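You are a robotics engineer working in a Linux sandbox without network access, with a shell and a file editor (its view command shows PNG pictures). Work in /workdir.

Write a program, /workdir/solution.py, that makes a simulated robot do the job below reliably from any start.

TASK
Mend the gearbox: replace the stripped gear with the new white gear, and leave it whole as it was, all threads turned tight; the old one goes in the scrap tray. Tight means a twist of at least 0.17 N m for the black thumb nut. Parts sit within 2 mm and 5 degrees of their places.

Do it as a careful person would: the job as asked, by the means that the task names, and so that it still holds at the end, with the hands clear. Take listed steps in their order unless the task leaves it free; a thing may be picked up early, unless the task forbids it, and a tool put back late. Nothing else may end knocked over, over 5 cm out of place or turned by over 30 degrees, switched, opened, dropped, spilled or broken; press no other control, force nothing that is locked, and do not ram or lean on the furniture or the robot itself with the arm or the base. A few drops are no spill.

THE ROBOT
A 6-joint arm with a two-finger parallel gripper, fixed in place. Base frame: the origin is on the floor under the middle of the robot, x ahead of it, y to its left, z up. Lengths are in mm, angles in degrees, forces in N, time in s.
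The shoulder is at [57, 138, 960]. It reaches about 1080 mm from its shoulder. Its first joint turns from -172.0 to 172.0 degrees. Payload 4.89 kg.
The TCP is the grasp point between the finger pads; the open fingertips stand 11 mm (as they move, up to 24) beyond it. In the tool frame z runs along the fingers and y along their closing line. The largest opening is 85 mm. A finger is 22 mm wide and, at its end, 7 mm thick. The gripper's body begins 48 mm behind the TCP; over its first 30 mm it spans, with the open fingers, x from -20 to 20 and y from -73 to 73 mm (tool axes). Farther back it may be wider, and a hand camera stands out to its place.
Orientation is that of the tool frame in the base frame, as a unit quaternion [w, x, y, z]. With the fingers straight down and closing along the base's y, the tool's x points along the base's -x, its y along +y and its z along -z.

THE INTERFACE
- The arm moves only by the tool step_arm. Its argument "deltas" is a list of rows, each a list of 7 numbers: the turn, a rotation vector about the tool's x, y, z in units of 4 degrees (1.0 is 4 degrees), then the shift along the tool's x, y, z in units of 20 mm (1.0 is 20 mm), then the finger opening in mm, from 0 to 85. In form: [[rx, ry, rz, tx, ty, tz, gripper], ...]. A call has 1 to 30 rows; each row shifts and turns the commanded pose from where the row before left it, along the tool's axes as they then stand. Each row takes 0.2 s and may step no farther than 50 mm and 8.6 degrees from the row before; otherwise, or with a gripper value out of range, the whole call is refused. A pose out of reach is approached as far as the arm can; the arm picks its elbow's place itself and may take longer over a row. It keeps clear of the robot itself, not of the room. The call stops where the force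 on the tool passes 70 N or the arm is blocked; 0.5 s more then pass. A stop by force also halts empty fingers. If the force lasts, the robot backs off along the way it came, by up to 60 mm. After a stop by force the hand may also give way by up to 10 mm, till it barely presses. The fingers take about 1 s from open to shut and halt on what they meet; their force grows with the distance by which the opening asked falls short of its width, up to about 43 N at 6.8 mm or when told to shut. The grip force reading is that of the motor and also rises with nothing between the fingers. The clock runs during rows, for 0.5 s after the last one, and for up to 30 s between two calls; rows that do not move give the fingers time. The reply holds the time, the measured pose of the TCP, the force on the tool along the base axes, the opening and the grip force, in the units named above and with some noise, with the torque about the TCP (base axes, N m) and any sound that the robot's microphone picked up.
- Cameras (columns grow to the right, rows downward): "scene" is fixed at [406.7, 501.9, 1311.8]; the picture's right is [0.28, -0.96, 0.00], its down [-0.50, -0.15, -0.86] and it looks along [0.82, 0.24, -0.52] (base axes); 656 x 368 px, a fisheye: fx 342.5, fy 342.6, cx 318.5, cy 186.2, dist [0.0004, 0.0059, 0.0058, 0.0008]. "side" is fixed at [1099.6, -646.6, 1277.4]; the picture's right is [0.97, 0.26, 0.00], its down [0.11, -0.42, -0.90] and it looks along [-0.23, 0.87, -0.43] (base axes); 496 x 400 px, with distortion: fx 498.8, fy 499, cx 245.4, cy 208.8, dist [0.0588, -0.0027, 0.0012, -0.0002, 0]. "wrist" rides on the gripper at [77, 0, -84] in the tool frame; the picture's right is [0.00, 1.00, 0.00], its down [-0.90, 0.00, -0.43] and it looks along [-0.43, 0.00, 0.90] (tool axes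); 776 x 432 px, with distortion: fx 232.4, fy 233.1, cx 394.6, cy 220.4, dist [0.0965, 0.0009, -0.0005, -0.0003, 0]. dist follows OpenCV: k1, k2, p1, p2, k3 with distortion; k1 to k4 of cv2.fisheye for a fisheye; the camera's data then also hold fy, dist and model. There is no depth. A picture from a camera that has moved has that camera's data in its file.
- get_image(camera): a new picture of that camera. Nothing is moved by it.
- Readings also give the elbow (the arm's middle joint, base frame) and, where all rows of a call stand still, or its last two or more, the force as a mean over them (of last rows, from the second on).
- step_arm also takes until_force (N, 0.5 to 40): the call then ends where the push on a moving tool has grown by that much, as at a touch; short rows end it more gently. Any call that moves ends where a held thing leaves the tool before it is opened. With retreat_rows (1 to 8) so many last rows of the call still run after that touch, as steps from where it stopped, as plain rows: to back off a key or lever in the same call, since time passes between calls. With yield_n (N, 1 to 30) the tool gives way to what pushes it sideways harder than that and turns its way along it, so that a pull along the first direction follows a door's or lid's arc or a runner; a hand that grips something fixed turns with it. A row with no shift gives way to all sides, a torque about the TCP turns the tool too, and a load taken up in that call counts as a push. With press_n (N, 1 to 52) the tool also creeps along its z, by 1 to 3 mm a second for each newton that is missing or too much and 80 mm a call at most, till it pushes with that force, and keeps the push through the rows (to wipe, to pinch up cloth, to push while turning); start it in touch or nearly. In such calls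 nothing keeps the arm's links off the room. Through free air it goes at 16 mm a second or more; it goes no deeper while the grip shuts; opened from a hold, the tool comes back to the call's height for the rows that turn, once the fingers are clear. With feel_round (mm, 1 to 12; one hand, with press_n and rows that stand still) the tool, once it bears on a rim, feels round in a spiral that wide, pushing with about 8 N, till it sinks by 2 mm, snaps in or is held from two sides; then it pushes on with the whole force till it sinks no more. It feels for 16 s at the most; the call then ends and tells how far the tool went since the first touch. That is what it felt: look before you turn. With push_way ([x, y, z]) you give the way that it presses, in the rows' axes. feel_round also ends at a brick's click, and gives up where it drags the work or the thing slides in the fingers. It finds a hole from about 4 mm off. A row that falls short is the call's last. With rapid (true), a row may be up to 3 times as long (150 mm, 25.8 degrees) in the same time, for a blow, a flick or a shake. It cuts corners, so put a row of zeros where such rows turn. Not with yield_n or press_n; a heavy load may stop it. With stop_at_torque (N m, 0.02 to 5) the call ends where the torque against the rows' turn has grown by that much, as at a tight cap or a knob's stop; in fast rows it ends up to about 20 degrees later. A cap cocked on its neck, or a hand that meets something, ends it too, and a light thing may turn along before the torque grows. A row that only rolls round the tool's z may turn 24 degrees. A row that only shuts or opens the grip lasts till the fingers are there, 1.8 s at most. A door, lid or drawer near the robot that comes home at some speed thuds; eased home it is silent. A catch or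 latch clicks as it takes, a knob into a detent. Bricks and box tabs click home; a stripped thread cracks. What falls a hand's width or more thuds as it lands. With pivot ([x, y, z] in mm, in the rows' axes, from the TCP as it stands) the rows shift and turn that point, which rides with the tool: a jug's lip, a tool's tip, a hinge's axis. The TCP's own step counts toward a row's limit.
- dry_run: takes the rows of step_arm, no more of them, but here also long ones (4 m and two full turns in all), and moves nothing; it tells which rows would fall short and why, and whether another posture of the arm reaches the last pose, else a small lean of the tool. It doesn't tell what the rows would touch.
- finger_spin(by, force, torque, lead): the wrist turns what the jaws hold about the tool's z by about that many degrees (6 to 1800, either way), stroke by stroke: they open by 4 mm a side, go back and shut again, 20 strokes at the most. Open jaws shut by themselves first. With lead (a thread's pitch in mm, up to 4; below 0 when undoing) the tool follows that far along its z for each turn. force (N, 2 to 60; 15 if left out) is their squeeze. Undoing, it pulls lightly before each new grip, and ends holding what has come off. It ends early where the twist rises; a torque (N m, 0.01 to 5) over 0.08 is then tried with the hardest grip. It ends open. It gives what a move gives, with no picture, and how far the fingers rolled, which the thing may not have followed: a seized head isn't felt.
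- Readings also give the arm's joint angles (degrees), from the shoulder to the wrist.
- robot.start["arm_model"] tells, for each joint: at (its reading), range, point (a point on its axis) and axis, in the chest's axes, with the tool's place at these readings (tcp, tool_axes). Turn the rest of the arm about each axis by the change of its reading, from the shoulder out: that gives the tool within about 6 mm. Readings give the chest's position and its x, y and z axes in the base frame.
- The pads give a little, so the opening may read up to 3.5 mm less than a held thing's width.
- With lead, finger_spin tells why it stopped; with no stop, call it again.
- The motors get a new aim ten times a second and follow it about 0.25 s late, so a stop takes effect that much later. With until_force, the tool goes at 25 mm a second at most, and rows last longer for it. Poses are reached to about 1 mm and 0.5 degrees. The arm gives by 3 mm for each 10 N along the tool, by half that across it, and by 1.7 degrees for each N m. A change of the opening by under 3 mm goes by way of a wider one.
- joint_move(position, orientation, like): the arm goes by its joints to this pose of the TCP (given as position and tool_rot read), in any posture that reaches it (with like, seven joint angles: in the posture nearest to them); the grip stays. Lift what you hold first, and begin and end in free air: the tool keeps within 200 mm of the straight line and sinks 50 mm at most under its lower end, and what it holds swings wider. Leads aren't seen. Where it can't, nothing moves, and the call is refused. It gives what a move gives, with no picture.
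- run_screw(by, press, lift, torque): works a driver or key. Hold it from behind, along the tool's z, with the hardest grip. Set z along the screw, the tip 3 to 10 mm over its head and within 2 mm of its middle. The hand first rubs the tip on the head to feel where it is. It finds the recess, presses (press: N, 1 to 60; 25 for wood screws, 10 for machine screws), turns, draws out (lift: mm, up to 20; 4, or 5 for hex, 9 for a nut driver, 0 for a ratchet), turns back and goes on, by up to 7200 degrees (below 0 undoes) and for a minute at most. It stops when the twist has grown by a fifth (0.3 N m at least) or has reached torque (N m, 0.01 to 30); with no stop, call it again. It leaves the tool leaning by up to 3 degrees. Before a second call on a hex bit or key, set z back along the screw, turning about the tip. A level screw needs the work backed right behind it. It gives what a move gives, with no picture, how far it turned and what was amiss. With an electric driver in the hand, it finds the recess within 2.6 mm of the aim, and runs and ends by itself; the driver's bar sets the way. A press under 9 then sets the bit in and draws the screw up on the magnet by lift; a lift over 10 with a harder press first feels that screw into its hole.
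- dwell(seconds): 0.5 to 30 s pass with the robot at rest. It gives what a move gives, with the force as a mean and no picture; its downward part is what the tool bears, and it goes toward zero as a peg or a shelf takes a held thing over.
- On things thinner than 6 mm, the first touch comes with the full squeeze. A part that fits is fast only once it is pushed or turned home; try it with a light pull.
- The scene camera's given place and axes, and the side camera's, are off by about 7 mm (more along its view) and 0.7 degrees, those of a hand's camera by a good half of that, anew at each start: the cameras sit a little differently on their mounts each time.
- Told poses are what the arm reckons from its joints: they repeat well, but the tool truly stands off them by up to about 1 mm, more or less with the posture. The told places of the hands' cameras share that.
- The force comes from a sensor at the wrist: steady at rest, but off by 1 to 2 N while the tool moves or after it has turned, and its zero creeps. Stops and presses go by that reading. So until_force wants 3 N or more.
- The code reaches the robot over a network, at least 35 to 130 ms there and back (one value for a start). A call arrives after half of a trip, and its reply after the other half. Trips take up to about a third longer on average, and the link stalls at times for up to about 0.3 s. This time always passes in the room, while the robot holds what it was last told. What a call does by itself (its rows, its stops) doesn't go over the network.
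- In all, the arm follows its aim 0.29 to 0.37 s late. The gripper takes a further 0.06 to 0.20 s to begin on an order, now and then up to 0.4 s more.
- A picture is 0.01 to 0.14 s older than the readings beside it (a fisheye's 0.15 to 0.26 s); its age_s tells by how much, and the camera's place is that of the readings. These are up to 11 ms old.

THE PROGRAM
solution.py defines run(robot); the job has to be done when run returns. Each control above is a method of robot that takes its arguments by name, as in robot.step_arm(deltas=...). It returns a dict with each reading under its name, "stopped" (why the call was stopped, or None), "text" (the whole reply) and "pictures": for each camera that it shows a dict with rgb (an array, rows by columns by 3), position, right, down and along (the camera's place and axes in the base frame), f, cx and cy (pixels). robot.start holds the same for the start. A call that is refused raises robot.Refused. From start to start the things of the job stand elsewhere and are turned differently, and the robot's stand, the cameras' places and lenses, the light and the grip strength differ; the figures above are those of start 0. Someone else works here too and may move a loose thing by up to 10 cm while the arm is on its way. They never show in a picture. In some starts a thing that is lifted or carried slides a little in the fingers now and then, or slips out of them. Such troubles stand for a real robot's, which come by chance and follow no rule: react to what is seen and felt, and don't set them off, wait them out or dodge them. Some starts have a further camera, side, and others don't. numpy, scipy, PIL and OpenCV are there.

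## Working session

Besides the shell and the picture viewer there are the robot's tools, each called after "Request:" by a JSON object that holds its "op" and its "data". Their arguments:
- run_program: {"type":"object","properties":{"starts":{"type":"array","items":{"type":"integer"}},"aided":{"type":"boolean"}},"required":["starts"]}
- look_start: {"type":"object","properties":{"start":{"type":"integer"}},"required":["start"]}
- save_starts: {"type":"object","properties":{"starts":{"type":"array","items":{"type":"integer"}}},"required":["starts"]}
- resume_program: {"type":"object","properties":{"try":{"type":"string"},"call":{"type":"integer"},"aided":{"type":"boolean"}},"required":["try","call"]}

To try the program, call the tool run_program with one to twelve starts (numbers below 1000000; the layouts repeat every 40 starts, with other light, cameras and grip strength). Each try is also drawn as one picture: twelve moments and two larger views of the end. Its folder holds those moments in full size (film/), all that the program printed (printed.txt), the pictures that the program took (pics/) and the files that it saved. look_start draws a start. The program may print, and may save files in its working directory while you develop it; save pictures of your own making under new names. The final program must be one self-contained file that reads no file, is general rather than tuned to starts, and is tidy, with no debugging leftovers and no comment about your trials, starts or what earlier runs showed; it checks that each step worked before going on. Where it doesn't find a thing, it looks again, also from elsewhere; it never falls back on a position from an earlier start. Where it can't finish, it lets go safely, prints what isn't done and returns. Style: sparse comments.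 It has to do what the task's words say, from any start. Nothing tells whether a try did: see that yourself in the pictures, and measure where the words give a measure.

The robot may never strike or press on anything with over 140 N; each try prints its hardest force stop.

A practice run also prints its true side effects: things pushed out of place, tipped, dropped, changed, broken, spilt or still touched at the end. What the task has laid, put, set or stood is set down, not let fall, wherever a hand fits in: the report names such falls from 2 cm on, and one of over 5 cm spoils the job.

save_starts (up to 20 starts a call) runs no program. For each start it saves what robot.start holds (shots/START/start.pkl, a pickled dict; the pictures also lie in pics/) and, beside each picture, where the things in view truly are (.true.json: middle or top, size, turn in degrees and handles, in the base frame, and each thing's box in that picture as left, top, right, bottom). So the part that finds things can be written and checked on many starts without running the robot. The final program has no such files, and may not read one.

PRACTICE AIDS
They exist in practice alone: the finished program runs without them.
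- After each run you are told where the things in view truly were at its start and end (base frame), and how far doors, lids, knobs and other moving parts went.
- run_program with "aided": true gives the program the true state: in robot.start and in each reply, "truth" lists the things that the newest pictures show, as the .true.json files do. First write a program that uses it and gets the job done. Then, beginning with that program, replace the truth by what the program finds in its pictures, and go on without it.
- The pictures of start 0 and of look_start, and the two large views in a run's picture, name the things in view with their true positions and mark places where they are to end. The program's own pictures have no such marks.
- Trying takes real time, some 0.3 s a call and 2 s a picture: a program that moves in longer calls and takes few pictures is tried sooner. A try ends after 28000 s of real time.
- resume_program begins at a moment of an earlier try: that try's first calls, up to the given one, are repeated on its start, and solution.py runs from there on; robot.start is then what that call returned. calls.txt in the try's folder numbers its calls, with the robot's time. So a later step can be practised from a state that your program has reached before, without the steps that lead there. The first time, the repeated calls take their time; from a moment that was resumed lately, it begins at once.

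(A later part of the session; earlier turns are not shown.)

View /tmp/ends.png

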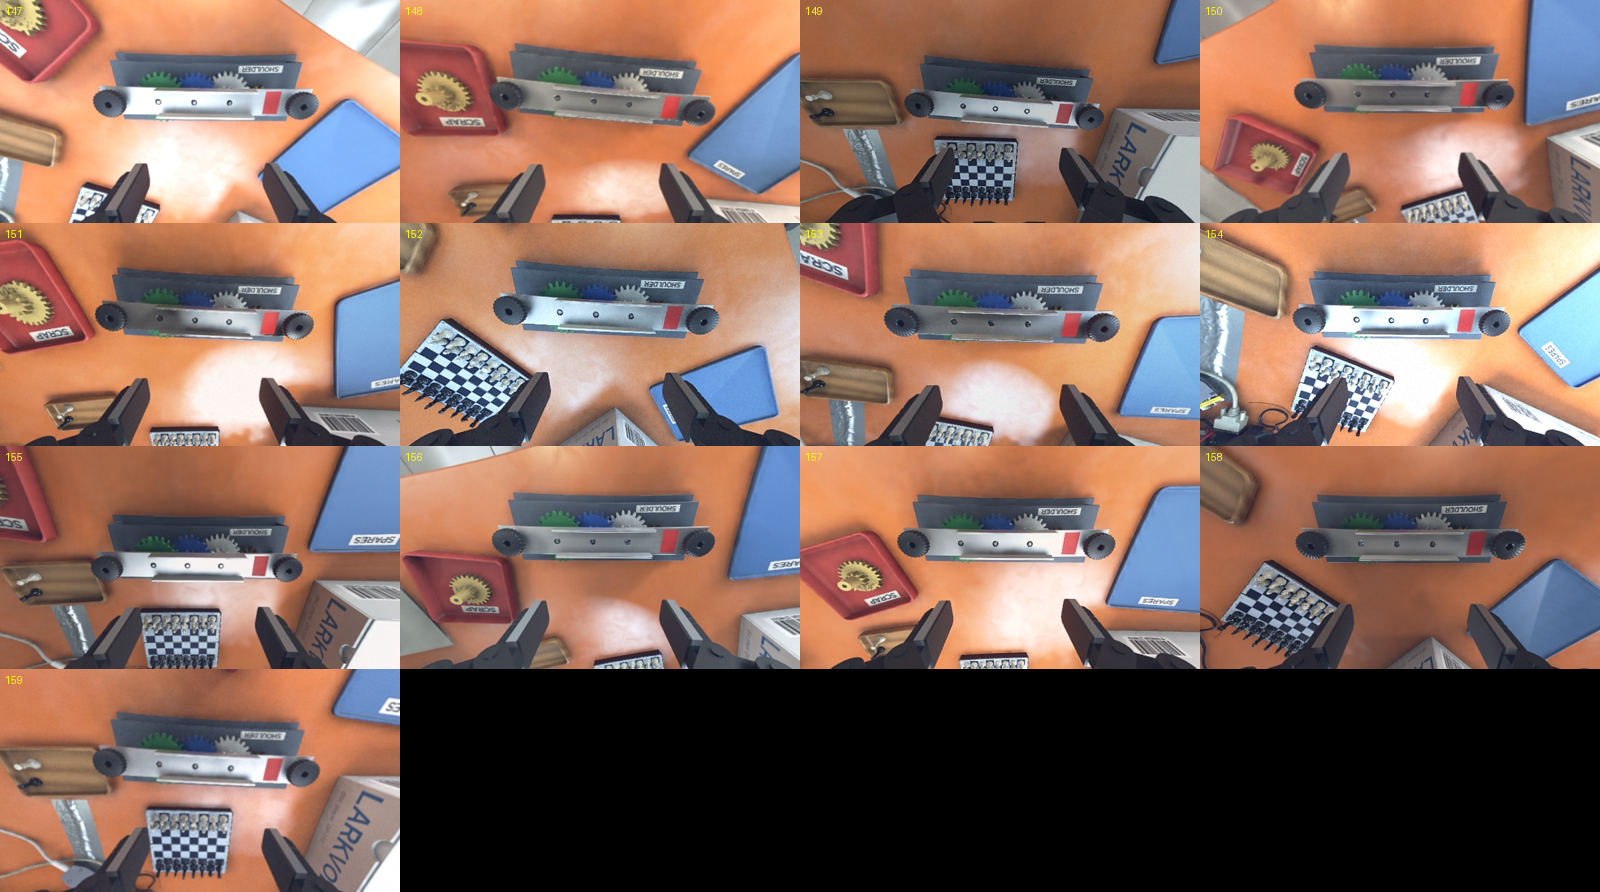

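```bash
cd /workdir && sed -n 1,465p solution.py
```

```text
"""Mend the gearbox: swap its stripped gear for the new white one.

Lengths are in mm and angles in degrees. A pose is (x, y, z of the foot, yaw); that of a
tilted thing goes on with its roll and pitch.
"""
from contextlib import suppress
from functools import partial

import cv2
import numpy as np
from scipy.spatial.transform import Rotation

DESK = 750.0
TRAY_FLOOR = 4.0
ARM_AXIS = np.array([60.0, 0.0])
UPRIGHT_REACH = 902.0
TRAVEL = DESK + 136
SURVEY_HEIGHT = DESK + 297
NEAR_SURVEY = ((58, 760), (46, 810), (35, 690), (22, 790))  # bearing, distance
WIDE_SURVEY = ((10, 700), (28, 600), (34, 820), (52, 600), (66, 800), (75, 680))
HEADINGS = np.arange(0.0, 360.0, 15.0)
CAMERA_OFFSET = 77.0
ROLL_LIMIT = 168.0
THREAD_PITCH = 0.8
TIGHT = 0.17
WIDE_REACHES = (9, 6, 4, 2.5, 1.5, 1.5)

RED, GREEN, BLUE = np.eye(3)
LIGHT = np.full(3, 0.5)
ANY = np.zeros(3)
UP = np.array([0.0, 0.0, 1.0])


# Geometry

def wrap(angle, period=360.0):
    return (angle + period / 2) % period - period / 2


def direction(angle):
    a = np.radians(angle)
    return np.stack([np.cos(a), np.sin(a), 0 * a], -1)


def turn(angle):
    return np.array([direction(angle), direction(angle + 90.0), UP]).T


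def at(point, z):
    return np.array([point[0], point[1], z], float)


def axes_of(pose):
    return turn(pose[3]) @ small_turn([*pose[4:], 0.0]) if len(pose) > 4 else turn(pose[3])


def to_world(pose, points):
    return np.asarray(points, float) @ axes_of(pose).T + pose[:3]


def to_body(pose, points):
    return (np.asarray(points, float) - pose[:3]) @ axes_of(pose)


def apart(a, b):
    return np.linalg.norm(np.asarray(a)[..., :2] - np.asarray(b)[..., :2], axis=-1)


def bearing(point, origin=ARM_AXIS):
    return np.degrees(np.arctan2(point[1] - origin[1], point[0] - origin[0]))


def lattice(centre, radius, cell):
    steps = np.arange(-round(radius / cell), round(radius / cell) + 1) * float(cell)
    x, y = np.meshgrid(steps, steps)
    return np.stack([x, y, 0 * x], -1) + np.asarray(centre, float)[:3]


def small_turn(degrees):
    return cv2.Rodrigues(np.radians(degrees))[0]


# Shapes. An edge is a row of: place, outward normal, colour change outward, wall height.

def edges(points, normals, change, wall):
    return np.c_[points, normals, np.tile([*change, wall], (len(points), 1))]


def line(start, end, count, change, wall=0.0):
    along = np.subtract(end, start)
    normal = np.cross(along, UP) / np.linalg.norm(along)
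    points = start + np.outer(np.arange(1, count + 1) / (count + 1), along)
    return edges(points, np.tile(normal, (count, 1)), change, wall)


def rectangle(us, vs, z, counts, change, wall=0.0):
    corners = [(us[0], vs[0], z), (us[1], vs[0], z), (us[1], vs[1], z), (us[0], vs[1], z)]
    return np.vstack([line(corners[k], corners[(k + 1) % 4], counts[k % 2], change, wall)
                      for k in range(4)])


def circle(u, z, radius, count, change, wall=0.0):
    normals = direction(np.arange(count) * 360.0 / count)
    return edges(normals * radius + [u, 0, z], normals, change, wall)


def flanks():
    middles = 7.5 + 15.0 * np.arange(24)
    return np.vstack([edges(23.8 * direction(middles + side * 3.3) + 6 * UP,
                            direction(middles + side * 75.0), ANY, np.inf) for side in (-1, 1)])


class Shape:
    """A few edges to search by, many edges to measure by, and boxes that may hide them."""

    def __init__(self, rough, fine, solids=(), yaws=(0.0,)):
        self.rough, self.fine = np.vstack(rough), np.vstack(fine)
        self.solids, self.yaws = list(solids), yaws

    def plus(self, other, offset):
        shift = np.r_[offset, np.zeros(7)]
        solids = self.solids + [np.add(box, offset) for box in other.solids]
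        return Shape([self.rough, other.rough + shift], [self.fine, other.fine + shift],
                     solids, self.yaws)

    def hides(self, points, eye, beyond):
        way = points - eye + 1e-9
        hidden = np.zeros(len(points), bool)
        for low, high in self.solids:
            a, b = (low - eye) / way, (high - eye) / way
            enter, leave = np.minimum(a, b).max(1), np.maximum(a, b).min(1)
            hidden |= (enter < leave) & ((enter < 1) | beyond)
        return hidden

    def seen_from(self, eye):
        rows = self.fine.copy()
        points, normals, walls = rows[:, :3], rows[:, 3:6], rows[:, 9]
        facing = ((eye - points) * normals).sum(1) / (eye[2] - points[:, 2])
        hidden = self.hides(points - normals, eye, False)
        hidden |= np.isinf(walls) & (facing > 0.03)
        points[:, 2] -= np.where(np.isfinite(walls) & (facing > 0), walls, 0)
        hidden |= self.hides(points + 1.5 * normals, eye, False)
        hidden |= self.hides(points + 0.5 * normals, eye, walls > 0)
        return rows[~hidden]


SHAFTS = (-23.15, 11.3, 45.75)
STUDS = (-85.0, 85.0)
ALL_ROUND = np.arange(0.0, 360.0, 3.0)

FRAME = Shape(
    [rectangle((-108, 108), (-40, 40), 0, (8, 4), RED),
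     rectangle((-100, 100), (-33, 33), 35, (8, 4), RED),
     rectangle((-81, -35), (-31, -23), 35, (5, 1), -LIGHT)],
    [rectangle((-108, 108), (-40, 40), 4, (10, 8), RED, 4),
     rectangle((-99.8, 99.8), (-32.85, 32.85), 35.2, (30, 14), RED, np.inf),
     rectangle((-81.3, -34.9), (-30.8, -23.35), 35.6, (16, 6), -LIGHT)],
    [[(-108, -40, 0.5), (108, 40, 3.5)], [(-100, -33, 4), (100, 33, 35)],
     [(-91, -6, 35), (-79, 6, 67)], [(79, -6, 35), (91, 6, 67)]],
    ALL_ROUND)
GEARED_FRAME = Shape([FRAME.rough], [FRAME.fine],
                     FRAME.solids + [[(u - 18, -24, z), (u + 18, 24, z + 6)]
                                     for u, z in zip(SHAFTS, (37, 45, 53))], ALL_ROUND)
COVER_MARKS = Shape(
    [rectangle((-70, -56), (-11, 11), 3, (2, 4), GREEN - RED)],
    [rectangle((-70, -56), (-11, 11), 3.3, (6, 10), GREEN - RED)]
    + [circle(u, 3, 2.85, 16, LIGHT) for u in SHAFTS],
    [[(-96, -13, 0.3), (96, 13, 2.7)], [(-47, 11, 3), (47, 13, 14)],
     [(-47, -13, 3), (47, -11, 14)]])
COVER = Shape(
    [COVER_MARKS.rough, rectangle((-96, 96), (-13, 13), 3, (10, 3), RED - BLUE)],
    [rectangle((-70, -56), (-11, 11), 3.3, (6, 10), GREEN - RED),
     rectangle((-96, 96), (-13, 13), 3, (30, 6), ANY, np.inf)]
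    + [circle(u, 3, 2.75, 12, ANY) for u in SHAFTS + STUDS],
    COVER_MARKS.solids, np.arange(0.0, 360.0, 2.0))
FALLEN_COVER = Shape(
    [COVER_MARKS.rough] * 2 + [rectangle((-96, 96), (-13, 13), 3, (10, 3), -BLUE)],
    [COVER.fine], COVER.solids, COVER.yaws)
OVERTURNED_COVER = Shape(
    [rectangle((-96, 96), (-13, 13), 14, (10, 3), -BLUE)],
    [rectangle((-96, 96), (-13, 13), 14, (24, 6), ANY, np.inf)]
    + [circle(u, 14, 2.75, 12, ANY) for u in STUDS],
    yaws=np.arange(0.0, 180.0, 2.0))
NUT_BORE = Shape([circle(0, 12, 12.5, 12, RED)], [circle(0, 12.6, 2.55, 16, 2 * LIGHT)],
                 [[(-11, -7, 4), (11, 7, 12)], [(-7, -11, 4), (7, 11, 12)]])
NUT = Shape([circle(0, 12, 12.5, 16, RED + BLUE / 2)],
            [NUT_BORE.fine, circle(0, 12.6, 11.6, 32, RED + BLUE / 2, np.inf)])
TRAY = Shape([rectangle((-55, 55), (-55, 55), 15, (6, 6), 2 * GREEN - BLUE)],
             [rectangle((-55, 55), (-55, 55), 19, (12, 12), 2 * GREEN - BLUE, np.inf)],
             yaws=np.arange(0.0, 90.0, 5.0))
COVERED_FRAME = GEARED_FRAME.plus(COVER_MARKS, (0, 0, 67))
GEARBOX = COVERED_FRAME.plus(NUT_BORE, (STUDS[0], 0, 70)).plus(NUT_BORE, (STUDS[1], 0, 70))


def gear_shape(height, change):
    return Shape([circle(0, 6, 23, 24, change)], [flanks(), circle(0, height, 2.7, 24, ANY)])


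# Pictures

def camera_axes(picture):
    return np.array([picture["right"], picture["down"], picture["along"]], float).T


class View:
    """A picture of the wrist camera.

    `rig` is the camera's told place and axes on the hand; `mount` corrects its turn,
    its place and the hand's tilt.
    """

    def __init__(self, picture, hand, opening, rig, mount):
        self.rgb = cv2.GaussianBlur(np.asarray(picture["rgb"], np.float32), (0, 0), 0.6)
        self.focal = np.array([picture["f"], picture.get("fy", picture["f"])])
        self.middle = np.array([picture["cx"], picture["cy"]]) - 0.4
        self.dist = np.array(picture.get("dist", np.zeros(5)), float)
        self.told_axes = camera_axes(picture)
        self.hand, self.hand_axes = hand, self.told_axes @ rig[1].T
        self.told_eye = hand + self.hand_axes @ rig[0]
        self.set_mount(mount)
        self.open = np.zeros(self.rgb.shape[:2], np.uint8)
        self.open[4:-35, 4:-4] = 1
        tip = 24 - 13 * (opening / 85) ** 2.5
        outline = [(x * wide, opening / 2 + out, z) for x in (-1, 1) for wide, out, z in
                   ((12.5, -1, tip), (12.5, 9, tip), (14, -1, -50), (14, 18, tip - 30))]
        knuckle = [(x * 18, y, z) for x in (-1, 1) for y, z in
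                   ((opening / 2, -50), (opening / 2 + 12, tip - 36), (75, -45), (75, -65))]
        for side in (-1, 1):
            for corners in (outline, knuckle):
                self.mask(hand + np.multiply(corners, [1, side, 1]) @ self.hand_axes.T)

    def set_mount(self, mount):
        tilt = small_turn([mount[6], mount[7], 0.0])
        self.eye = self.hand + tilt @ (self.told_eye + self.told_axes @ mount[3:6] - self.hand)
        self.axes = tilt @ self.told_axes @ small_turn(mount[:3])

    def mask(self, corners):
        pixels = np.clip(self.project(corners), -3000, 3000).round().astype(np.int32)
        cv2.fillConvexPoly(self.open, cv2.convexHull(pixels), 0)

    def project(self, points):
        q = (points - self.eye) @ self.axes
        depth = np.maximum(q[..., 2], 1.0)
        x, y = np.clip(q[..., 0] / depth, -5, 5), np.clip(q[..., 1] / depth, -5, 5)
        k1, k2, p1, p2, k3 = self.dist
        r2 = x * x + y * y
        gain = 1 + r2 * (k1 + r2 * (k2 + r2 * k3))
        bent = [x * gain + 2 * p1 * x * y + p2 * (r2 + 2 * x * x),
                y * gain + p1 * (r2 + 2 * y * y) + 2 * p2 * x * y]
        return np.stack(bent, -1) * self.focal + self.middle

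    def sample(self, image, pixels, how=cv2.INTER_CUBIC):
        shape = pixels.shape[:-1] + image.shape[2:]
        if not pixels.size:
            return np.zeros(shape, image.dtype)
        grid = np.float32(pixels).reshape(-1, pixels.shape[-2], 2)
        return cv2.remap(image, grid, None, how, borderMode=cv2.BORDER_REPLICATE).reshape(shape)

    def colours(self, points):
        return self.sample(self.rgb, self.project(points))

    def shows(self, points):
        return self.sample(self.open, self.project(points), cv2.INTER_NEAREST) > 0


def scan(view, shape, centre, radius, count=4, cell=3.0, yaws=None):
    """Search round `centre` for the shape's rough edges; give the best (score, pose) pairs."""
    rough = shape.rough
    margin = int(apart(rough, (0, 0)).max() / cell) + 3
    size = 2 * round(radius / cell) + 1
    planes, layers = {}, {}
    for z in set(rough[:, 2]):
        points = lattice(centre[:3] + z * UP, (size // 2 + margin) * cell, cell)
        planes[z] = np.where(view.shows(points)[..., None], view.colours(points), np.nan)
    for key in {(row[2], *row[6:9]) for row in rough}:
        layers[key] = np.float32(planes[key[0]] @ key[1:] / 40)
    best = np.full((size, size), -1.0, np.float32)
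    best_yaw = np.zeros((size, size), np.float32)
    for yaw in shape.yaws if yaws is None else yaws:
        total = np.zeros((size, size), np.float32)
        middles = rough[:, :3] @ turn(yaw).T / cell + margin
        normals = rough[:, 3:6] @ turn(yaw).T * 1.3
        for row, (x0, y0, _), (x1, y1, _) in zip(rough, np.rint(middles - normals).astype(int),
                                                 np.rint(middles + normals).astype(int)):
            layer = layers[(row[2], *row[6:9])]
            rise = layer[y1:y1 + size, x1:x1 + size] - layer[y0:y0 + size, x0:x0 + size]
            total += np.fmin(np.fmax(rise, -0.1), 1.0)
        best_yaw[total > best] = yaw
        best = np.maximum(best, total)
    best += 0.15 * (cv2.blur(best, (3, 3)) - best)
    found = []
    for _ in range(count):
        i, j = np.unravel_index(best.argmax(), best.shape)
        offset = np.array([j - size // 2, i - size // 2, 0]) * cell
        found.append((best[i, j] / len(rough), np.r_[centre[:3] + offset, best_yaw[i, j]]))
        cv2.circle(best, (int(j), int(i)), 4, -1.0, -1)
    return found


class Match:
    """Where a view shows a shape's edges, sought within `reach` pixels of a given pose."""

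    def __init__(self, view, shape, pose, reach):
        self.view = view
        rows = shape.seen_from(to_body(pose, view.eye))
        world = to_world(pose, rows[:, :3])
        outward = rows[:, 3:6] @ turn(pose[3]).T
        pixels = view.project(world)
        along = view.project(world + 0.1 * np.cross(UP, outward)) - pixels
        normals = np.c_[-along[:, 1], along[:, 0]]
        normals /= np.linalg.norm(normals, axis=1, keepdims=True) + 1e-12
        steps = np.arange(-reach - 1, reach + 1.01, 0.25)
        strips = view.sample(view.rgb, pixels[:, None] + steps[:, None] * normals[:, None])
        rise = strips[:, 6:] - strips[:, :-6]
        change = rows[:, None, 6:9]
        strength = np.where(change.any(2), (rise * change).sum(2), np.linalg.norm(rise, axis=2))
        steps = steps[4:-4]
        before, here, after = strength[:, :-2], strength[:, 1:-1], strength[:, 2:]
        peaks = here * ((here >= before) & (here >= after))
        pick = np.arange(len(rows)), (peaks / (1 + (steps / reach) ** 2)).argmax(1)
        bend = np.minimum((before - 2 * here + after)[pick], -1e-6)
        offsets = steps[pick[1]] + 0.125 * (before - after)[pick] / bend
        shown = view.shows(world)
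        hit = shown & (peaks[pick] > 6)
        self.shown = int(shown.sum())
        self.close = int((hit & (abs(offsets) < 0.9)).sum())
        self.points, self.normals = rows[hit, :3], normals[hit]
        self.targets = (pixels + offsets[:, None] * normals)[hit]

    def errors(self, pose):
        pixels = self.view.project(to_world(pose, self.points))
        return ((pixels - self.targets) * self.normals).sum(1)


def solve(errors, start, prior, spread, scale):
    """Robust least squares, with each unknown held near `prior` according to its `spread`."""
    values = np.array(start, float)
    hold = (0.3 / np.maximum(spread, 1e-4)) ** 2
    for _ in range(4):
        now = errors(values)
        slopes = np.array([errors(values + 1e-3 * step) - now
                           for step in np.eye(len(values))]).T / 1e-3
        weighted = slopes.T / (1 + (now / scale) ** 2)
        values -= np.linalg.solve(weighted @ slopes + np.diag(hold),
                                  weighted @ now + hold * (values - prior))
    return values


def agreement(views, shape, pose):
    """The share of the edges in sight that are where they should be, in the worst view."""
    matches = [Match(view, shape, pose, 2.0) for view in views]
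    return min(m.close / max(m.shown, min(30, len(shape.fine) / 2)) for m in matches)


def fit(views, shape, pose, spread=(9, 9, 0, 9), reaches=(6, 4, 2.5, 1.5, 1.5)):
    """Refine a pose; give it with its agreement."""
    prior = pose = np.array(pose, float)
    for reach in reaches:
        matches = [Match(view, shape, pose, reach) for view in views]
        pose = solve(lambda p: np.concatenate([m.errors(p) for m in matches]),
                     pose, prior, spread, reach / 3)
    return pose, agreement(views, shape, pose)


def fit_loosely(view, shape, pose, radius):
    """Fit from several heights, as the camera may sit well off its told place."""
    seeds = [scan(view, shape, pose[:3] + z * UP, radius, 1, 2.0, pose[3] + np.arange(-2, 3))[0][1]
             for z in (0, 6, -6, 12, -12)]
    return max((fit([view], shape, seed, (9, 9, 9, 9), WIDE_REACHES) for seed in seeds),
               key=lambda item: item[1])


def fit_mount(views, shape, pose):
    """Find the camera's mount and the shape's pose together, from views at several headings."""
    def errors(values):
        for match in matches:
            match.view.set_mount(values[4:])
        return np.concatenate([match.errors(values[:4]) for match in matches])

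    prior = values = np.r_[pose, np.zeros(8)]
    spread = [20, 20, 0, 20, 0.3, 0.3, 0.3, 4, 4, 4, 0.1, 0.1]
    matches = [Match(view, shape, fit_loosely(view, shape, pose, 30)[0], 3) for view in views]
    for scale, reach in ((6, 3), (1, 2), (0.6, 1.5), (0.4, 1.5), (0.4, 1.5)):
        values = solve(errors, values, prior, spread, scale)
        errors(values)
        matches = [Match(view, shape, values[:4], reach) for view in views]
    return values[4:], values[:4], agreement(views, shape, values[:4])


def ripple(view, centres, radius, teeth):
    """How the colour goes up and down `teeth` times round each centre, and how evenly."""
    angles = np.arange(teeth * 6) * 60.0 / teeth
    points = centres[:, None] + radius * direction(angles)
    colours = view.colours(points)
    shown = view.shows(points)
    shown &= np.roll(shown, 3, 1) & np.roll(shown, -3, 1)
    swing = colours - (np.roll(colours, 3, 1) + np.roll(colours, -3, 1)) / 2
    swing *= (shown / (np.linalg.norm(swing, axis=2) + 12))[..., None]
    wave = np.einsum("nac,a->nc", swing, np.exp(1j * np.radians(angles * teeth)))
    return wave * 2 / np.maximum(shown.sum(1), teeth * 2)[:, None]


def find_teeth(view, pose, radius=6.0):
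    """Centre a gear on its ring of teeth and turn it to face a gap; give the ring's clearness."""
    centre = pose[:3] + 6 * UP
    for span, cell in ((radius, 1.0), (min(radius, 0.8), 0.2)):
        centres = lattice(centre, span, cell).reshape(-1, 3)
        waves = ripple(view, centres, 23.6, 24)
        best = np.linalg.norm(waves, axis=1).argmax()
        centre, wave = centres[best], waves[best]
    rays = direction(np.arange(0.0, 360.0, 2.5))
    shown = view.shows(centre + 19.5 * rays) & view.shows(centre + 23 * rays)
    tooth = (view.colours(centre + 19.5 * rays) - view.colours(centre + 23 * rays))[shown].sum(0)
    gap = np.degrees(np.angle(wave @ tooth)) / 24 + 7.5
    return np.r_[centre - 6 * UP, pose[3] + wrap(gap - pose[3], 15)], np.linalg.norm(wave)


def pinion_yaw(view, pose):
    """The yaw at which a gap of the wheel lines up with a tooth of the pinion on it."""
    wave = sum(ripple(view, pose[None, :3] + 15 * UP, radius, 10).sum() for radius in (9, 10.3))
    yaws = pose[3] + 15.0 * np.arange(12)
    return yaws[abs(wrap(yaws - np.degrees(np.angle(wave)) / 10, 36)).argmin()]


def find_bore(view, pose, height, heading):
    """Centre a round part on its bore, which is sought along `heading`."""
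    shifts = [(x, y, height) for x in np.arange(-6, 6.1, 0.3) for y in (-0.5, 0, 0.5)]
    centres = to_world(np.r_[pose[:3], heading], shifts)[:, None]
    rays = direction(HEADINGS)
    rise = (view.colours(centres + 3.6 * rays) - view.colours(centres + 1.7 * rays)).sum(2)
    middle = centres[(rise / (abs(rise) + 15)).sum(1).argmax(), 0]
    bore = [circle(0, height, 2.65, 24, 2 * LIGHT)]
    return fit([view], Shape(bore, bore), np.r_[middle[:2], pose[2:]], (0.5, 0.5, 0, 0), (2, 1.5))


def hsv(rgb):
    """Hue from -60 to 300, saturation and brightness."""
    rgb = np.float32(np.clip(rgb, 0, 255)) / 255
    values = cv2.cvtColor(rgb.reshape(1, -1, 3), cv2.COLOR_RGB2HSV).reshape(rgb.shape)
    return (values[..., 0] + 60) % 360 - 60, values[..., 1], values[..., 2]


def colour_name(view, centre, radius):
    points = centre + radius * direction(np.arange(0.0, 360.0, 10.0))
    shown = view.shows(points)
    if not shown.any():
        return None
    hue, saturation, brightness = hsv(np.median(view.colours(points)[shown], axis=0))
    if saturation > 0.2 and 100 < hue < 180:
        return "green"
    if saturation > 0.42 and 200 < hue < 250 and brightness > 0.3:
        return "blue"
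    if saturation > 0.14 and 30 < hue < 80:
        return "tan"
    if saturation > 0.25 and hue <= 30:
        return "red" if hue < 10 else "orange"
    return "grey"


# The arm

class Stuck(Exception):
    """The job can't go on."""
```

```bash
cd /workdir && sed -n 465,840p solution.py; cat build.py; ls; cat runs/053_start157/pics/347_wrist.json
```

```text
class Lost(Exception):
    """The part isn't in the fingers."""


class Blocked(Lost):
    """Something keeps the fingers off the part."""


class Askew(Exception):
    """The part sits badly in the fingers and wants a new grip."""


def hand_axes(heading, lean=0.0):
    """Fingers down, the camera trailing `heading`, the tips leaning toward it."""
    return turn(heading) @ np.diag([-1.0, 1.0, -1.0]) @ small_turn([0.0, -lean, 0.0])


def heading_of(axes):
    return np.degrees(np.arctan2(-axes[0, 1], axes[1, 1]))


def lean_of(axes):
    return np.degrees(np.arcsin(axes[:, 2] @ direction(heading_of(axes))))


def rotation_between(start, end):
    return Rotation.from_matrix(start.T @ end).as_rotvec(degrees=True)


def within_reach(place, lean=0.0):
    reach = UPRIGHT_REACH + 4 * lean - 0.45 * max(place[2] - TRAVEL, 0)
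    return place - max(apart(place, ARM_AXIS) - reach, 0) * direction(bearing(place))


class Arm:
    """Moves in base coordinates, and keeps track of the pose that it has commanded."""

    def __init__(self, robot):
        self.robot = robot
        self.jaws = 85.0
        self.read(robot.start)
        self.aim, self.aim_axes = self.place, self.axes
        self.open_space = self.place

    def read(self, reply):
        self.place = np.array(reply["position"], float)
        self.axes = Rotation.from_quat(np.roll(reply["tool_rot"], -1)).as_matrix()
        self.heading = heading_of(self.axes)
        self.force = np.array(reply.get("mean force", reply["contact_force"]), float)
        self.torque = reply["ft_torque"][2]
        self.opening = reply["opening"]
        self.wrist = reply["joint angles"][-1]

    def send(self, rows, **limits):
        """Run rows; tell whether something stopped them."""
        for first in range(0, len(rows), 30):
            reply = self.robot.step_arm(deltas=rows[first:first + 30], **limits)
            self.read(reply)
            empty = self.jaws == 0 and (self.opening < 2 or "left the tool" in reply["text"])
            if empty or reply["stopped"] or "out of reach" in reply["text"]:
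                self.aim, self.aim_axes = self.place, self.axes
                if empty:
                    raise Lost
                if reply["stopped"] and not limits:
                    raise Stuck(f"the arm was stopped: {reply['stopped']}")
                return bool(reply["stopped"])
        return False

    def rest(self, count):
        return [[0.0] * 6 + [self.jaws]] * count

    def rows(self, shift=(0, 0, 0), spin=(0, 0, 0), stride=35.0, swing=8.0):
        count = int(np.ceil(max(np.linalg.norm(shift) / stride, np.linalg.norm(spin) / swing, 1)))
        spin = np.divide(spin, count)
        rows = []
        for step in np.diff(np.outer(np.arange(count + 1) / count, shift).round(1), axis=0):
            rows.append([*(spin / 4).tolist(), *(step @ self.aim_axes / 20).tolist(), self.jaws])
            self.aim, self.aim_axes = self.aim + step, self.aim_axes @ small_turn(spin)
        return rows

    def turn_rows(self, axes):
        return self.rows(spin=rotation_between(self.aim_axes, axes))

    def roll(self, angle, rise=0.0, swing=23.9, **limits):
        return self.send(self.rows(rise * UP, (0, 0, angle), swing=swing), **limits)

    def wrist_for(self, place, heading):
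        """The last joint's angle with the hand at that place and heading."""
        return wrap(self.wrist + bearing(place) - bearing(self.place) + self.heading - heading)

    def go(self, place, heading, lean=0.0):
        """Up, across and down; a long roll is made at the end that has more room."""
        if self.aim[2] < min(place[2], TRAVEL) - 1:
            self.level(min(place[2], TRAVEL))
        wrist = self.wrist_for(place, heading)
        heading += wrist - np.clip(wrist, -ROLL_LIMIT, ROLL_LIMIT)
        origin, start, first_lean = self.aim, heading_of(self.aim_axes), lean_of(self.aim_axes)
        roll = self.wrist_for(place, heading) - self.wrist - bearing(place) + bearing(self.place)
        roll += wrap(start - heading - roll)
        way = at(place, max(place[2], min(origin[2], TRAVEL))) - origin
        count = int(max(np.linalg.norm(way) / 35, abs(lean - first_lean) / 7)) + 1
        on_the_way = np.clip(roll, -7.5 * count, 7.5 * count)
        early = late = 0.0
        if lean or (first_lean < 3
                    and apart(origin, self.open_space) < apart(place, self.open_space)):
            early = roll - on_the_way
        else:
            late = roll - on_the_way
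        rows = self.rows(spin=(0, 0, early), swing=23.9) if early else []
        for share in np.arange(1, count + 1) / count:
            axes = hand_axes(start - early - share * on_the_way,
                             first_lean + share * (lean - first_lean))
            rows += self.rows(origin + share * way - self.aim,
                              rotation_between(self.aim_axes, axes), 45, 8.4)
        rows += self.rows(spin=(0, 0, late), swing=23.9) if late else []
        self.send(rows + self.rows(place - self.aim) + self.rest(1))
        self.aim = self.place + np.clip(self.aim - self.place, -0.7, 0.7)

    def level(self, z, stride=25.0):
        self.send(self.rows((z - self.aim[2]) * UP, stride=stride))

    def lower(self, z, stride=5.0, force=8.0):
        """Go down to `z` or to a touch; tell whether it touched."""
        return self.send(self.rows((z - self.aim[2]) * UP, stride=stride), until_force=force)

    def settle(self, target, axes, point=(0, 0, 0), lever=10.0):
        """Nudge until the readings put `point` of the hand on `target`."""
        for _ in range(5):
            miss = at(target - self.place - self.axes @ point, 0)
            twist = rotation_between(self.axes, axes)
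            if apart(miss, (0, 0)) + lever * abs(np.radians(twist[2])) < 0.3 + lever / 600:
                break
            self.send(self.rows(0.8 * miss, 0.7 * twist) + self.rest(1))

    def grip(self, opening):
        self.jaws = float(opening)
        self.send(self.rest(1))

    def feel(self, rise=0.0):
        """Rise a little and give the steady upward force and twist on the hand."""
        self.send(self.rows(rise * UP) + self.rest(4))
        return np.array([self.force[2], self.torque])


# The desk

class Desk:
    """A map of where the bare desk was seen, and where something tall may stand."""

    CELL = 4.0
    RADIUS = 1100.0

    def __init__(self):
        size = 2 * round(self.RADIUS / self.CELL) + 1
        self.bare = np.zeros((size, size), np.uint8)
        self.low = np.zeros((size, size), np.uint8)

    def cells(self, points):
        index = (np.asarray(points)[..., :2] - ARM_AXIS + self.RADIUS) / self.CELL
        return np.clip(np.rint(index), 0, len(self.bare) - 1).astype(np.int32)

    def value(self, grid, points):
        cells = self.cells(points)
        return grid[cells[..., 1], cells[..., 0]]

    def add(self, view):
        middle = self.cells(view.hand) * self.CELL + ARM_AXIS - self.RADIUS
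        points = lattice(at(middle, DESK), 400, self.CELL)
        colours, shown = view.colours(points), view.shows(points)
        hue, saturation, brightness = hsv(colours)
        orange = shown & (hue > 12) & (hue < 34) & (saturation > 0.42)
        if not orange.any():
            return
        orange &= brightness > 0.72 * np.median(brightness[orange])
        # Overexposed desk counts where it runs on from the orange without an edge.
        pale = shown & (abs(hue - 38) < 13) & (saturation > 0.14) & (brightness > 0.85)
        slope = cv2.morphologyEx(cv2.blur(colours, (3, 3)), cv2.MORPH_GRADIENT, np.ones((3, 3)))
        smooth = slope.max(2) < 14
        count, patches = cv2.connectedComponents(np.uint8((orange | pale) & smooth), connectivity=4)
        orange |= pale & smooth & (np.bincount(patches[orange], minlength=count) > 200)[patches]
        trays = shown & ((hue < 12) | (abs(hue - 212) < 10)) & (saturation > 0.35)
        cells = self.cells(points)
        for grid, seen in ((self.bare, orange), (self.low, orange | trays)):
            grid[cells[..., 1], cells[..., 0]] |= cv2.morphologyEx(
                np.uint8(seen), cv2.MORPH_OPEN, np.ones((4, 4)))

    def paint(self, grid, pose, half, value):
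        corners = [(a * half[0], b * half[1], 0) for a, b in ((1, 1), (1, -1), (-1, -1), (-1, 1))]
        cv2.fillConvexPoly(grid, self.cells(to_world(pose, corners)), value)

    def room(self, grid):
        return cv2.distanceTransform(grid, cv2.DIST_L2, 5) * self.CELL

    def is_open(self, point):
        return self.value(self.low, lattice(point, 72, 8)).mean() > 0.15


# The job

class Part:
    """`seat` is its foot in the gearbox; `grip` is how far over its foot the hand holds it."""

    def __init__(self, name, shape, seat, height, half, width, grip, colour=None):
        self.name, self.shape, self.colour = name, shape, colour
        self.seat = np.array([seat[0], 0.0, seat[1]])
        self.height, self.half, self.width, self.grip = height, half, width, grip
        self.seated = True
        self.proud = 0.0
        self.phase = 0.0
        self.pose = None
        self.in_hand = np.zeros(3)
        self.twist = 0.0


def gear(name, colour, change, shaft, grip):
    height = 29.0 - 8 * shaft
    return Part(name, gear_shape(height, change), (SHAFTS[shaft], 66 - height),
                height, (26, 26), 14, grip, colour)


def best(scored):
    return max(scored, key=lambda item: item[0], default=(0, None))[1]


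class Job:
    def __init__(self, robot):
        self.robot, self.arm, self.desk = robot, Arm(robot), Desk()
        picture = robot.start["pictures"]["wrist"]
        self.rig = ((picture["position"] - self.arm.place) @ self.arm.axes,
                    self.arm.axes.T @ camera_axes(picture))
        self.mount = np.zeros(8)
        self.frame = self.tray = self.held = None
        self.attempt = 0
        self.nuts = [Part(f"{which} thumb nut", NUT, (u, 70), 12.6, (12, 12), 24, 27)
                     for which, u in zip(("left", "right"), STUDS)]
        self.cover = Part("cover", COVER, (0, 67), 3, (96, 13), 26, 26.5)
        self.green = gear("green gear", "green", RED + BLUE - 2 * GREEN, 2, 31.5)
        self.blue = gear("blue gear", "blue", RED + GREEN - BLUE, 1, 39.5)
        self.old = gear("stripped gear", "tan", RED + BLUE - 2 * GREEN, 0, 42)
        self.white = gear("white gear", "grey", -GREEN, 0, 42)
        self.white.seated = False
        self.parts = self.nuts + [self.cover, self.green, self.blue, self.old, self.white]

    def steps(self):
        out = self.nuts + [self.cover, self.green, self.blue]
        return ([("find the gearbox, the scrap tray and the white gear", self.prepare, ())]
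                + [(f"take off the {p.name}", self.transfer, (p, self.park)) for p in out]
                + [("scrap the stripped gear", self.transfer, (self.old, self.scrap))]
                + [(f"fit the {p.name}", self.transfer, (p, self.fit_part))
                   for p in [self.white] + out[::-1]]
                + [("check the finished work", self.inspect, ())])

    # Choosing where to stand

    def tall_room(self):
        low = self.desk.low.copy()
        for part in self.parts:
            if part.pose is not None and not part.seated:
                self.desk.paint(low, part.pose, np.add(part.half, 12), 1)
        self.desk.paint(low, self.tray, (64, 64), 1)
        low = cv2.morphologyEx(low, cv2.MORPH_CLOSE, np.ones((7, 7)))
        self.desk.paint(low, self.frame, (108, 40), 0)
        return self.desk.room(low)

    def crowding(self, room, places, heading):
        """How close the hand and its camera come to tall things at these places."""
        spots = (((0, 48), 35, 1.0), ((0, -48), 35, 1.0), ((-85, 0), 50, 0.4))
        return sum(weight * np.maximum(need - self.desk.value(
            room, places + turn(heading) @ (*spot, 0)), 0) for spot, need, weight in spots)

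    def strain(self, place, heading):
        """How far the wrist must roll, and how far past the arm's limits the pose lies."""
        wrist = self.arm.wrist_for(place, heading)
        return (abs(wrist - self.arm.wrist) / 40 + 10 * max(abs(wrist) - 160, 0)
                + 10 * max(apart(place, ARM_AXIS) - UPRIGHT_REACH + 20, 0))

    def best_heading(self, point, headings, penalty=0.0):
        room = self.tall_room()
        costs = [self.crowding(room, point[:3], h) + self.strain(point, h) for h in headings]
        return headings[np.argmin(np.add(costs, penalty))]

    def work_heading(self):
        yaw = self.frame[3]
        return yaw if abs(self.arm.wrist_for(self.frame, yaw)) < 150 else yaw + 180

    def pick_heading(self, part):
        pose = part.pose
        if part is self.cover:
            return self.best_heading(pose, pose[3] + np.array([0.0, 180.0]), [0, 30])
        # A gear is taken so that its pinion's teeth end up where they were.
        penalty = abs(wrap(HEADINGS, 36)) if part in (self.white, self.blue) else 0
        return self.best_heading(pose, pose[3] + HEADINGS, penalty)

    def floor_room(self, part):
        """How much free floor lies round each spot of the bare desk and of the spares tray."""
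        rooms = []
        for grid in (self.desk.bare.copy(), self.desk.low & ~self.desk.bare):
            for other in self.parts:
                if not other.seated and other is not part:
                    self.desk.paint(grid, other.pose, np.add(other.half, 10), 0)
            self.desk.paint(grid, self.frame, (116, 48), 0)
            self.desk.paint(grid, self.tray, (58, 58), 0)
            rooms.append(self.desk.room(grid))
        return np.maximum(*rooms)

    def parking_place(self, part, leaning):
        floor, tall = self.floor_room(part), self.tall_room()
        seat = to_world(self.frame, part.seat)
        places = lattice(at(seat, DESK), 540, 6).reshape(-1, 3)
        places = places[abs(apart(places, ARM_AXIS) - 660) < 210]
        in_spares = self.desk.value(self.desk.bare, places) == 0
        places[in_spares, 2] += TRAY_FLOOR
        cost = apart(places, seat) + 2 * np.maximum(apart(places, ARM_AXIS) - 800, 0)
        cost += 600 * in_spares * (part is not self.white)
        length, width = part.half
        needs = [((u, 0, 0), width + 18) for u in np.linspace(width - length, length - width, 9)]
        needs += [((0, v, 0), 24) for v in (-part.width, part.width)]
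        options = []
        for angle in (0,) if leaning else range(-90, 90, 15):
            heading = self.arm.heading if leaning else self.work_heading() + angle
            spare = np.min([self.desk.value(floor, places + turn(heading) @ spot) - need
                            for spot, need in needs], axis=0)
            if spare.max() >= -10 and abs(self.arm.wrist_for(seat, heading)) < 130:
                merit = (np.minimum(3 * np.minimum(spare, 15), 100 * spare) - cost - abs(angle) / 4
                         - 6 * self.crowding(tall, places, heading) - 1e4 * (spare < -10))
                options.append((merit.max(), np.r_[places[merit.argmax()], heading]))
        return best(options)

    # Looking

    def look(self):
        arm = self.arm
        picture = self.robot.get_image(camera="wrist")["pictures"]["wrist"]
        return View(picture, arm.place, arm.opening, self.rig, self.mount)

    def look_from(self, place, heading):
        self.arm.go(within_reach(place), heading)
        return self.look()

    def look_down(self, point, offset):
        """A close view of the point, with the hand on the side where the gearbox is."""
        places = at(point, TRAVEL) + offset * direction(HEADINGS)
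        costs = [self.strain(*stop) + apart(stop[0], self.frame) / 8
                 for stop in zip(places, HEADINGS)]
        return self.look_from(places[np.argmin(costs)], HEADINGS[np.argmin(costs)])

    def survey(self, stops):
        for angle, radius in stops:
            view = self.look_from(at(ARM_AXIS, SURVEY_HEIGHT) + radius * direction(angle), angle)
            self.hide_held(view)
            self.desk.add(view)
            yield view

    def frame_shape(self):
        if all(nut.seated for nut in self.nuts):
            return GEARBOX
        if self.cover.seated:
            return COVERED_FRAME
        return GEARED_FRAME if self.old.seated or self.white.seated else FRAME

    def spot_frame(self, view, centre, radius):
        shape = self.frame_shape()
        for rough, pose in scan(view, shape, at(centre, DESK), radius, 2):
            if rough > 0.3:
                pose, score = fit_loosely(view, shape, pose, 12)
                if score > 0.6 and view.shows(pose[None, :3])[0]:
                    yield score, np.r_[pose[:2], DESK, pose[3]]
                    return

    def spot_tray(self, view, centre, radius):
        for rough, pose in scan(view, TRAY, at(centre, DESK), radius):
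            pose, score = fit([view], TRAY, pose)
            if rough + score > 1.1 and colour_name(view, pose[:3] + 4 * UP, 38) == "red":
                yield rough + score, pose

import sys,glob
# build.py clean | build.py dev [upto] | build.py dev RUN STEP END ; extra file via env X
import os
s=''.join(open(f).read() for f in sorted(glob.glob('/workdir/src/p[0-9]_*.py')))
a=sys.argv[1:]
if a[0]=='dev':
    s+='\n_RESUME=%r\n_UPTO=%r\n'%((a[1],int(a[2]),int(a[3])) if len(a)>2 else None,int(a[1]) if len(a)==2 else None)+open('/workdir/src/hook.py').read()
    if os.environ.get('X'): s+=open(os.environ['X']).read()
compile(s,'s','exec'); open('/workdir/solution.py','w').write(s)
build.py
ed.py
final_candidate_1.py
final_candidate_2.py
final_candidate_3.py
final_candidate_4.py
lg.sh
mont.py
pics
rel.py
rel2.py
runs
shots
slips.py
solution.py
src
st.py
start0
stats.py
test_colour.py
test_flat.py
test_held.py
test_mount.py
tight.py
tr.py
v
{"position": [674.0, 616.0, 860.7], "right": [0.7385, 0.6742, -0.0005], "down": [0.6089, -0.6666, 0.43], "along": [0.2895, -0.3179, -0.9028], "f": 232.4, "cx": 394.6, "cy": 220.4, "fy": 233.1, "dist": [0.0965, 0.0009, -0.0005, -0.0003, 0], "model": "radial", "age_s": 0.081}
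```

```bash
cd /workdir && cat test_held.py; echo -----; cat test_mount.py; echo -----; cat src/hook.py; echo ----; nproc; ls runs | cut -d_ -f1 | uniq -c | tail -20
```

```text
exec(open('/workdir/src/dev.py').read())
import re
class R: start=pickle.load(open('shots/0/start.pkl','rb'))
j=Job(R); P={p.name:p for p in j.parts}
def pairs(runs,what):
    for d in sorted(glob.glob('runs/'+runs)):
        run=d.split('/')[1]
        L=re.findall(r'= measure_held (.*?) v(\d+) \[(.*?)\] -> \(\[(.*?)\] ([\d.]+)',open(f'{d}/log.txt').read())
        L=[(a,int(n),np.array(e.split(),float),np.array(p.split(),float),float(s)) for a,n,e,p,s in L]
        for a,b in zip(L,L[1:]):
            if what in a[0] and a[0]==b[0] and a[2][2]<770 and b[2][2]>800: yield run,P[a[0]],a,b
def hd(v): return heading_of(v.hand_axes)
def test(runs,what,measure,show=lambda r:True):
    out=[]
    for run,part,a,b in pairs(runs,what):
        v,w=lv(run,a[1]),lv(run,b[1])
        p,s=measure(part,v,a[2]); ih=(p[:3]-v.hand)@v.hand_axes
        e=np.r_[w.hand+w.hand_axes@ih,p[3]-hd(v)+hd(w)]
        e[:2]-=part.height*w.hand_axes[:2,2]
        q,t=measure(part,w,e)
        d1=((p-a[2])[:3]@v.hand_axes)[:2]; db=((p-a[3])[:3]@v.hand_axes)[:2]; d2=((q-e)[:3]@w.hand_axes)[:2]
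        T=[x for k,x in w.T.items() if x[2]>830]
        r=(run[2:],a[1],part.name[:5],'ih',ih[:2],'hover',d1,'bore',db,a[4],'s',round(s,2),round(t,2),'d2',d2,round(wrap(q[3]-e[3],15),1),'tz',round(T[0][2]-e[2],1) if T else None)
        out.append(r)
        if show(r): print(*r)
    return out
-----
exec(open('/workdir/src/dev.py').read())
import re
from multiprocessing import Pool
class R: start=pickle.load(open('shots/0/start.pkl','rb'))
def one(a):
    run,seed=a; cv2.setNumThreads(1)
    rng=np.random.default_rng(seed)
    txt=open(f'runs/{run}/log.txt').read()
    ns=[int(x) for x in re.findall(r'v(\d+)',re.search(r'= fit_mount \((.*?)\)',txt).group(1))]
    st=pickle.load(open(f'runs/{run}/state1.pkl','rb'))[0]; M=st['mount']; F=st['frame']
    err=np.r_[rng.normal(0,.45,3),rng.normal(0,4,2),rng.uniform(-15,15),0,0]
    def get(n):
        v=lv(run,n); v.set_mount(np.r_[M[:6],0,0]-err); v.told_eye,v.told_axes=v.eye,v.axes; return v
    j=Job(R); t0=time.process_time()
    sv=[list(j.spot_frame(get(n),get(n).hand,300)) for n in (2,4,6,8)]
    t1=time.process_time()
    c=list(j.spot_frame(get(ns[0]-2),F,120))
    if not c: return run,err[:6],'CLOSE FAIL'
    m,p,s=fit_mount([get(n) for n in ns],GEARBOX,c[0][1])
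    return run,err[:6],[round(x[0][0],2) if x else 0 for x in sv],round(c[0][0],2),round(s,2),(m-err)[:6],p-F,round(t1-t0,1),round(time.process_time()-t1,1)
runs=[f'017_start{s}' for s in (13,16,18,19,20,21,22,23,24,25,27)]
with Pool(2) as P:
    for r in P.map(one,[(r,k*100+i) for i,r in enumerate(runs) for k in range(2)]): print(*r)
-----


# ---- dev hook
import pickle as _pk, os as _os, sys as _sys, traceback as _tb
_run = run
_S = dict(n=0, t=0, pic=0, truth={})
_log = open('log.txt', 'w', buffering=1)
np.set_printoptions(suppress=True, precision=2, linewidth=200)
def _f(x):
    if isinstance(x, Part): return x.name
    if isinstance(x, View): return 'v%s' % getattr(x, 'n', '?')
    if isinstance(x, (tuple, list)): return '(' + ' '.join(map(_f, x)) + ')'
    if isinstance(x, (float, np.floating)): return '%.2f' % x
    if isinstance(x, Shape): return 'S%d' % len(x.fine)
    if callable(x): return getattr(x, '__name__', 'f')
    return str(x)
def L(*a): print('%d %.0f' % (_S['n'], _S['t']), *map(_f, a), file=_log)
class _Robot:
    def __init__(s, r): s.r = r; s.start = r.start; s.Refused = r.Refused
    def __getattr__(s, k):
        def call(**kw):
            rep = getattr(s.r, k)(**kw); _S['n'] += 1
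            if k == 'get_image':
                _S['rep'] = rep
                for t in rep.get('truth', []):
                    nm = t['name']
                    if 'foot_top_z' in t and any(w in nm for w in ('gear', 'nut', 'tray')):
                        v = (*t['centre'][:2], t['foot_top_z'][0], t['yaw'], t.get('tilt'))
                        if v not in _S['truth'].setdefault(nm, [])[-2 if 'nut' in nm else -1:]: _S['truth'][nm].append(v); L('   TRUE', nm, str(v))
            else:
                _S['t'] = rep['time_s']
                L('      .', _sys._getframe(2).f_code.co_name, len(kw.get('deltas', ())), rep['position'], 'q6', rep['joint angles'][-1], 'F', str(rep.get('mean force', rep['contact_force'])), 'T', str(rep['ft_torque']), 'o', rep['opening'], rep['grasp_force'], (rep['stopped'] or '')[11:60], 'REACH' if 'out of reach' in rep['text'] else '', *[x for x in rep['text'].split('\n') if 'sound' in x or 'heard' in x])
            return rep
        return call
def _trace(owner, name):
    f = owner[name] if isinstance(owner, dict) else getattr(owner, name)
    def g(*a, **k):
        b = [x for x in a if not isinstance(x, (Job, Arm))]
        if name in _OUTER: L('>', name, *b)
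        try: r = f(*a, **k)
        except Exception as e:
            if not getattr(e, 'told', 0):
                e.told = 1; w = '%s %s@%s:%d %s' % (type(e).__name__, e, name, _tb.extract_tb(e.__traceback__)[1].lineno, _f(b[:1])); L('!!', w); print(_S['n'], w)
            raise
        if r is not None and not (name == 'fit' and r[1] < 0.5 and 'spot' in _sys._getframe(1).f_code.co_name + _sys._getframe(1).f_code.co_name.replace('fit_mount', 'spot')): L('  =', name, *b[:3], '->', r)
        return r
    g.__name__ = name
    owner.__setitem__(name, g) if isinstance(owner, dict) else setattr(owner, name, g)
_QUIET = ('__init__', 'steps', 'look', 'tall_room', 'crowding', 'best_heading', 'look_from', 'look_down', 'survey', 'frame_shape', 'work_heading', 'held_pose', 'pick_heading', 'seat_pose', 'leads', 'strain', 'regrip_nut', 'find_tray', 'floor_room')
_OUTER = ('transfer', 'take_out', 'pick_up', 'park', 'scrap', 'fit_part', 'search', 'inspect', 'push_home', 'tighten', 'unscrew', 'retrieve_cover', 'drag_clear', 'turn_over')
for _n, _v in list(vars(Job).items()):
    if callable(_v) and _n not in _QUIET and not _n.startswith('spot'): _trace(Job, _n)
for _n in ('fit', 'fit_mount', 'pinion_yaw'): _trace(globals(), _n)
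_look = Job.look
def _look2(s):
    v = _look(s); v.n = _S['n']; r = _S['rep']; p = dict(r['pictures']['wrist']); p['rgb'] = cv2.imencode('.png', p['rgb'])[1]
    _pk.dump((p, s.arm.place, s.arm.opening, s.rig, s.mount, r.get('truth', [])), open('v%d.pkl' % v.n, 'wb')); return v
Job.look = _look2
_steps = Job.steps
def _steps2(s):
    st = _steps(s)
    def wrapped(k, f):
        def g(*a):
            d = {n: v for n, v in vars(s).items() if isinstance(v, np.ndarray)}
            _pk.dump((d, vars(s.desk), [{n: v for n, v in vars(p).items() if not isinstance(v, (Shape, View))} for p in s.parts]), open('state%d.pkl' % k, 'wb')); L('STEP', k); return f(*a)
        return g
    st = [(n, wrapped(k, f), a) for k, (n, f, a) in enumerate(st)]
    if _RESUME:
        d, desk, parts = _pk.load(open('/workdir/runs/%s/state%d.pkl' % _RESUME[:2], 'rb')); vars(s).update(d); vars(s.desk).update(desk)
        for p, q in zip(s.parts, parts): vars(p).update({k: q[k] for k in ('seat', 'seated', 'pose', 'phase', 'proud') if k in q})
        s.arm.open_space = s.frame; s.arm.jaws = min(85.0, float(s.arm.opening)); st = st[_RESUME[1]:_RESUME[2]]
    return st[:_UPTO]
Job.steps = _steps2
def run(robot):
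    cv2.setNumThreads(1)
    _run(_Robot(robot)); print('end', _S['n'], _S['t'])
----
2
      6 034
     12 035
      1 036
     12 037
     12 038
     12 039
     12 040
      1 041
      1 042
      1 043
      1 044
      1 045
      4 046
     12 047
     12 048
      1 049
      3 050
     12 051
      1 052
     12 053
```

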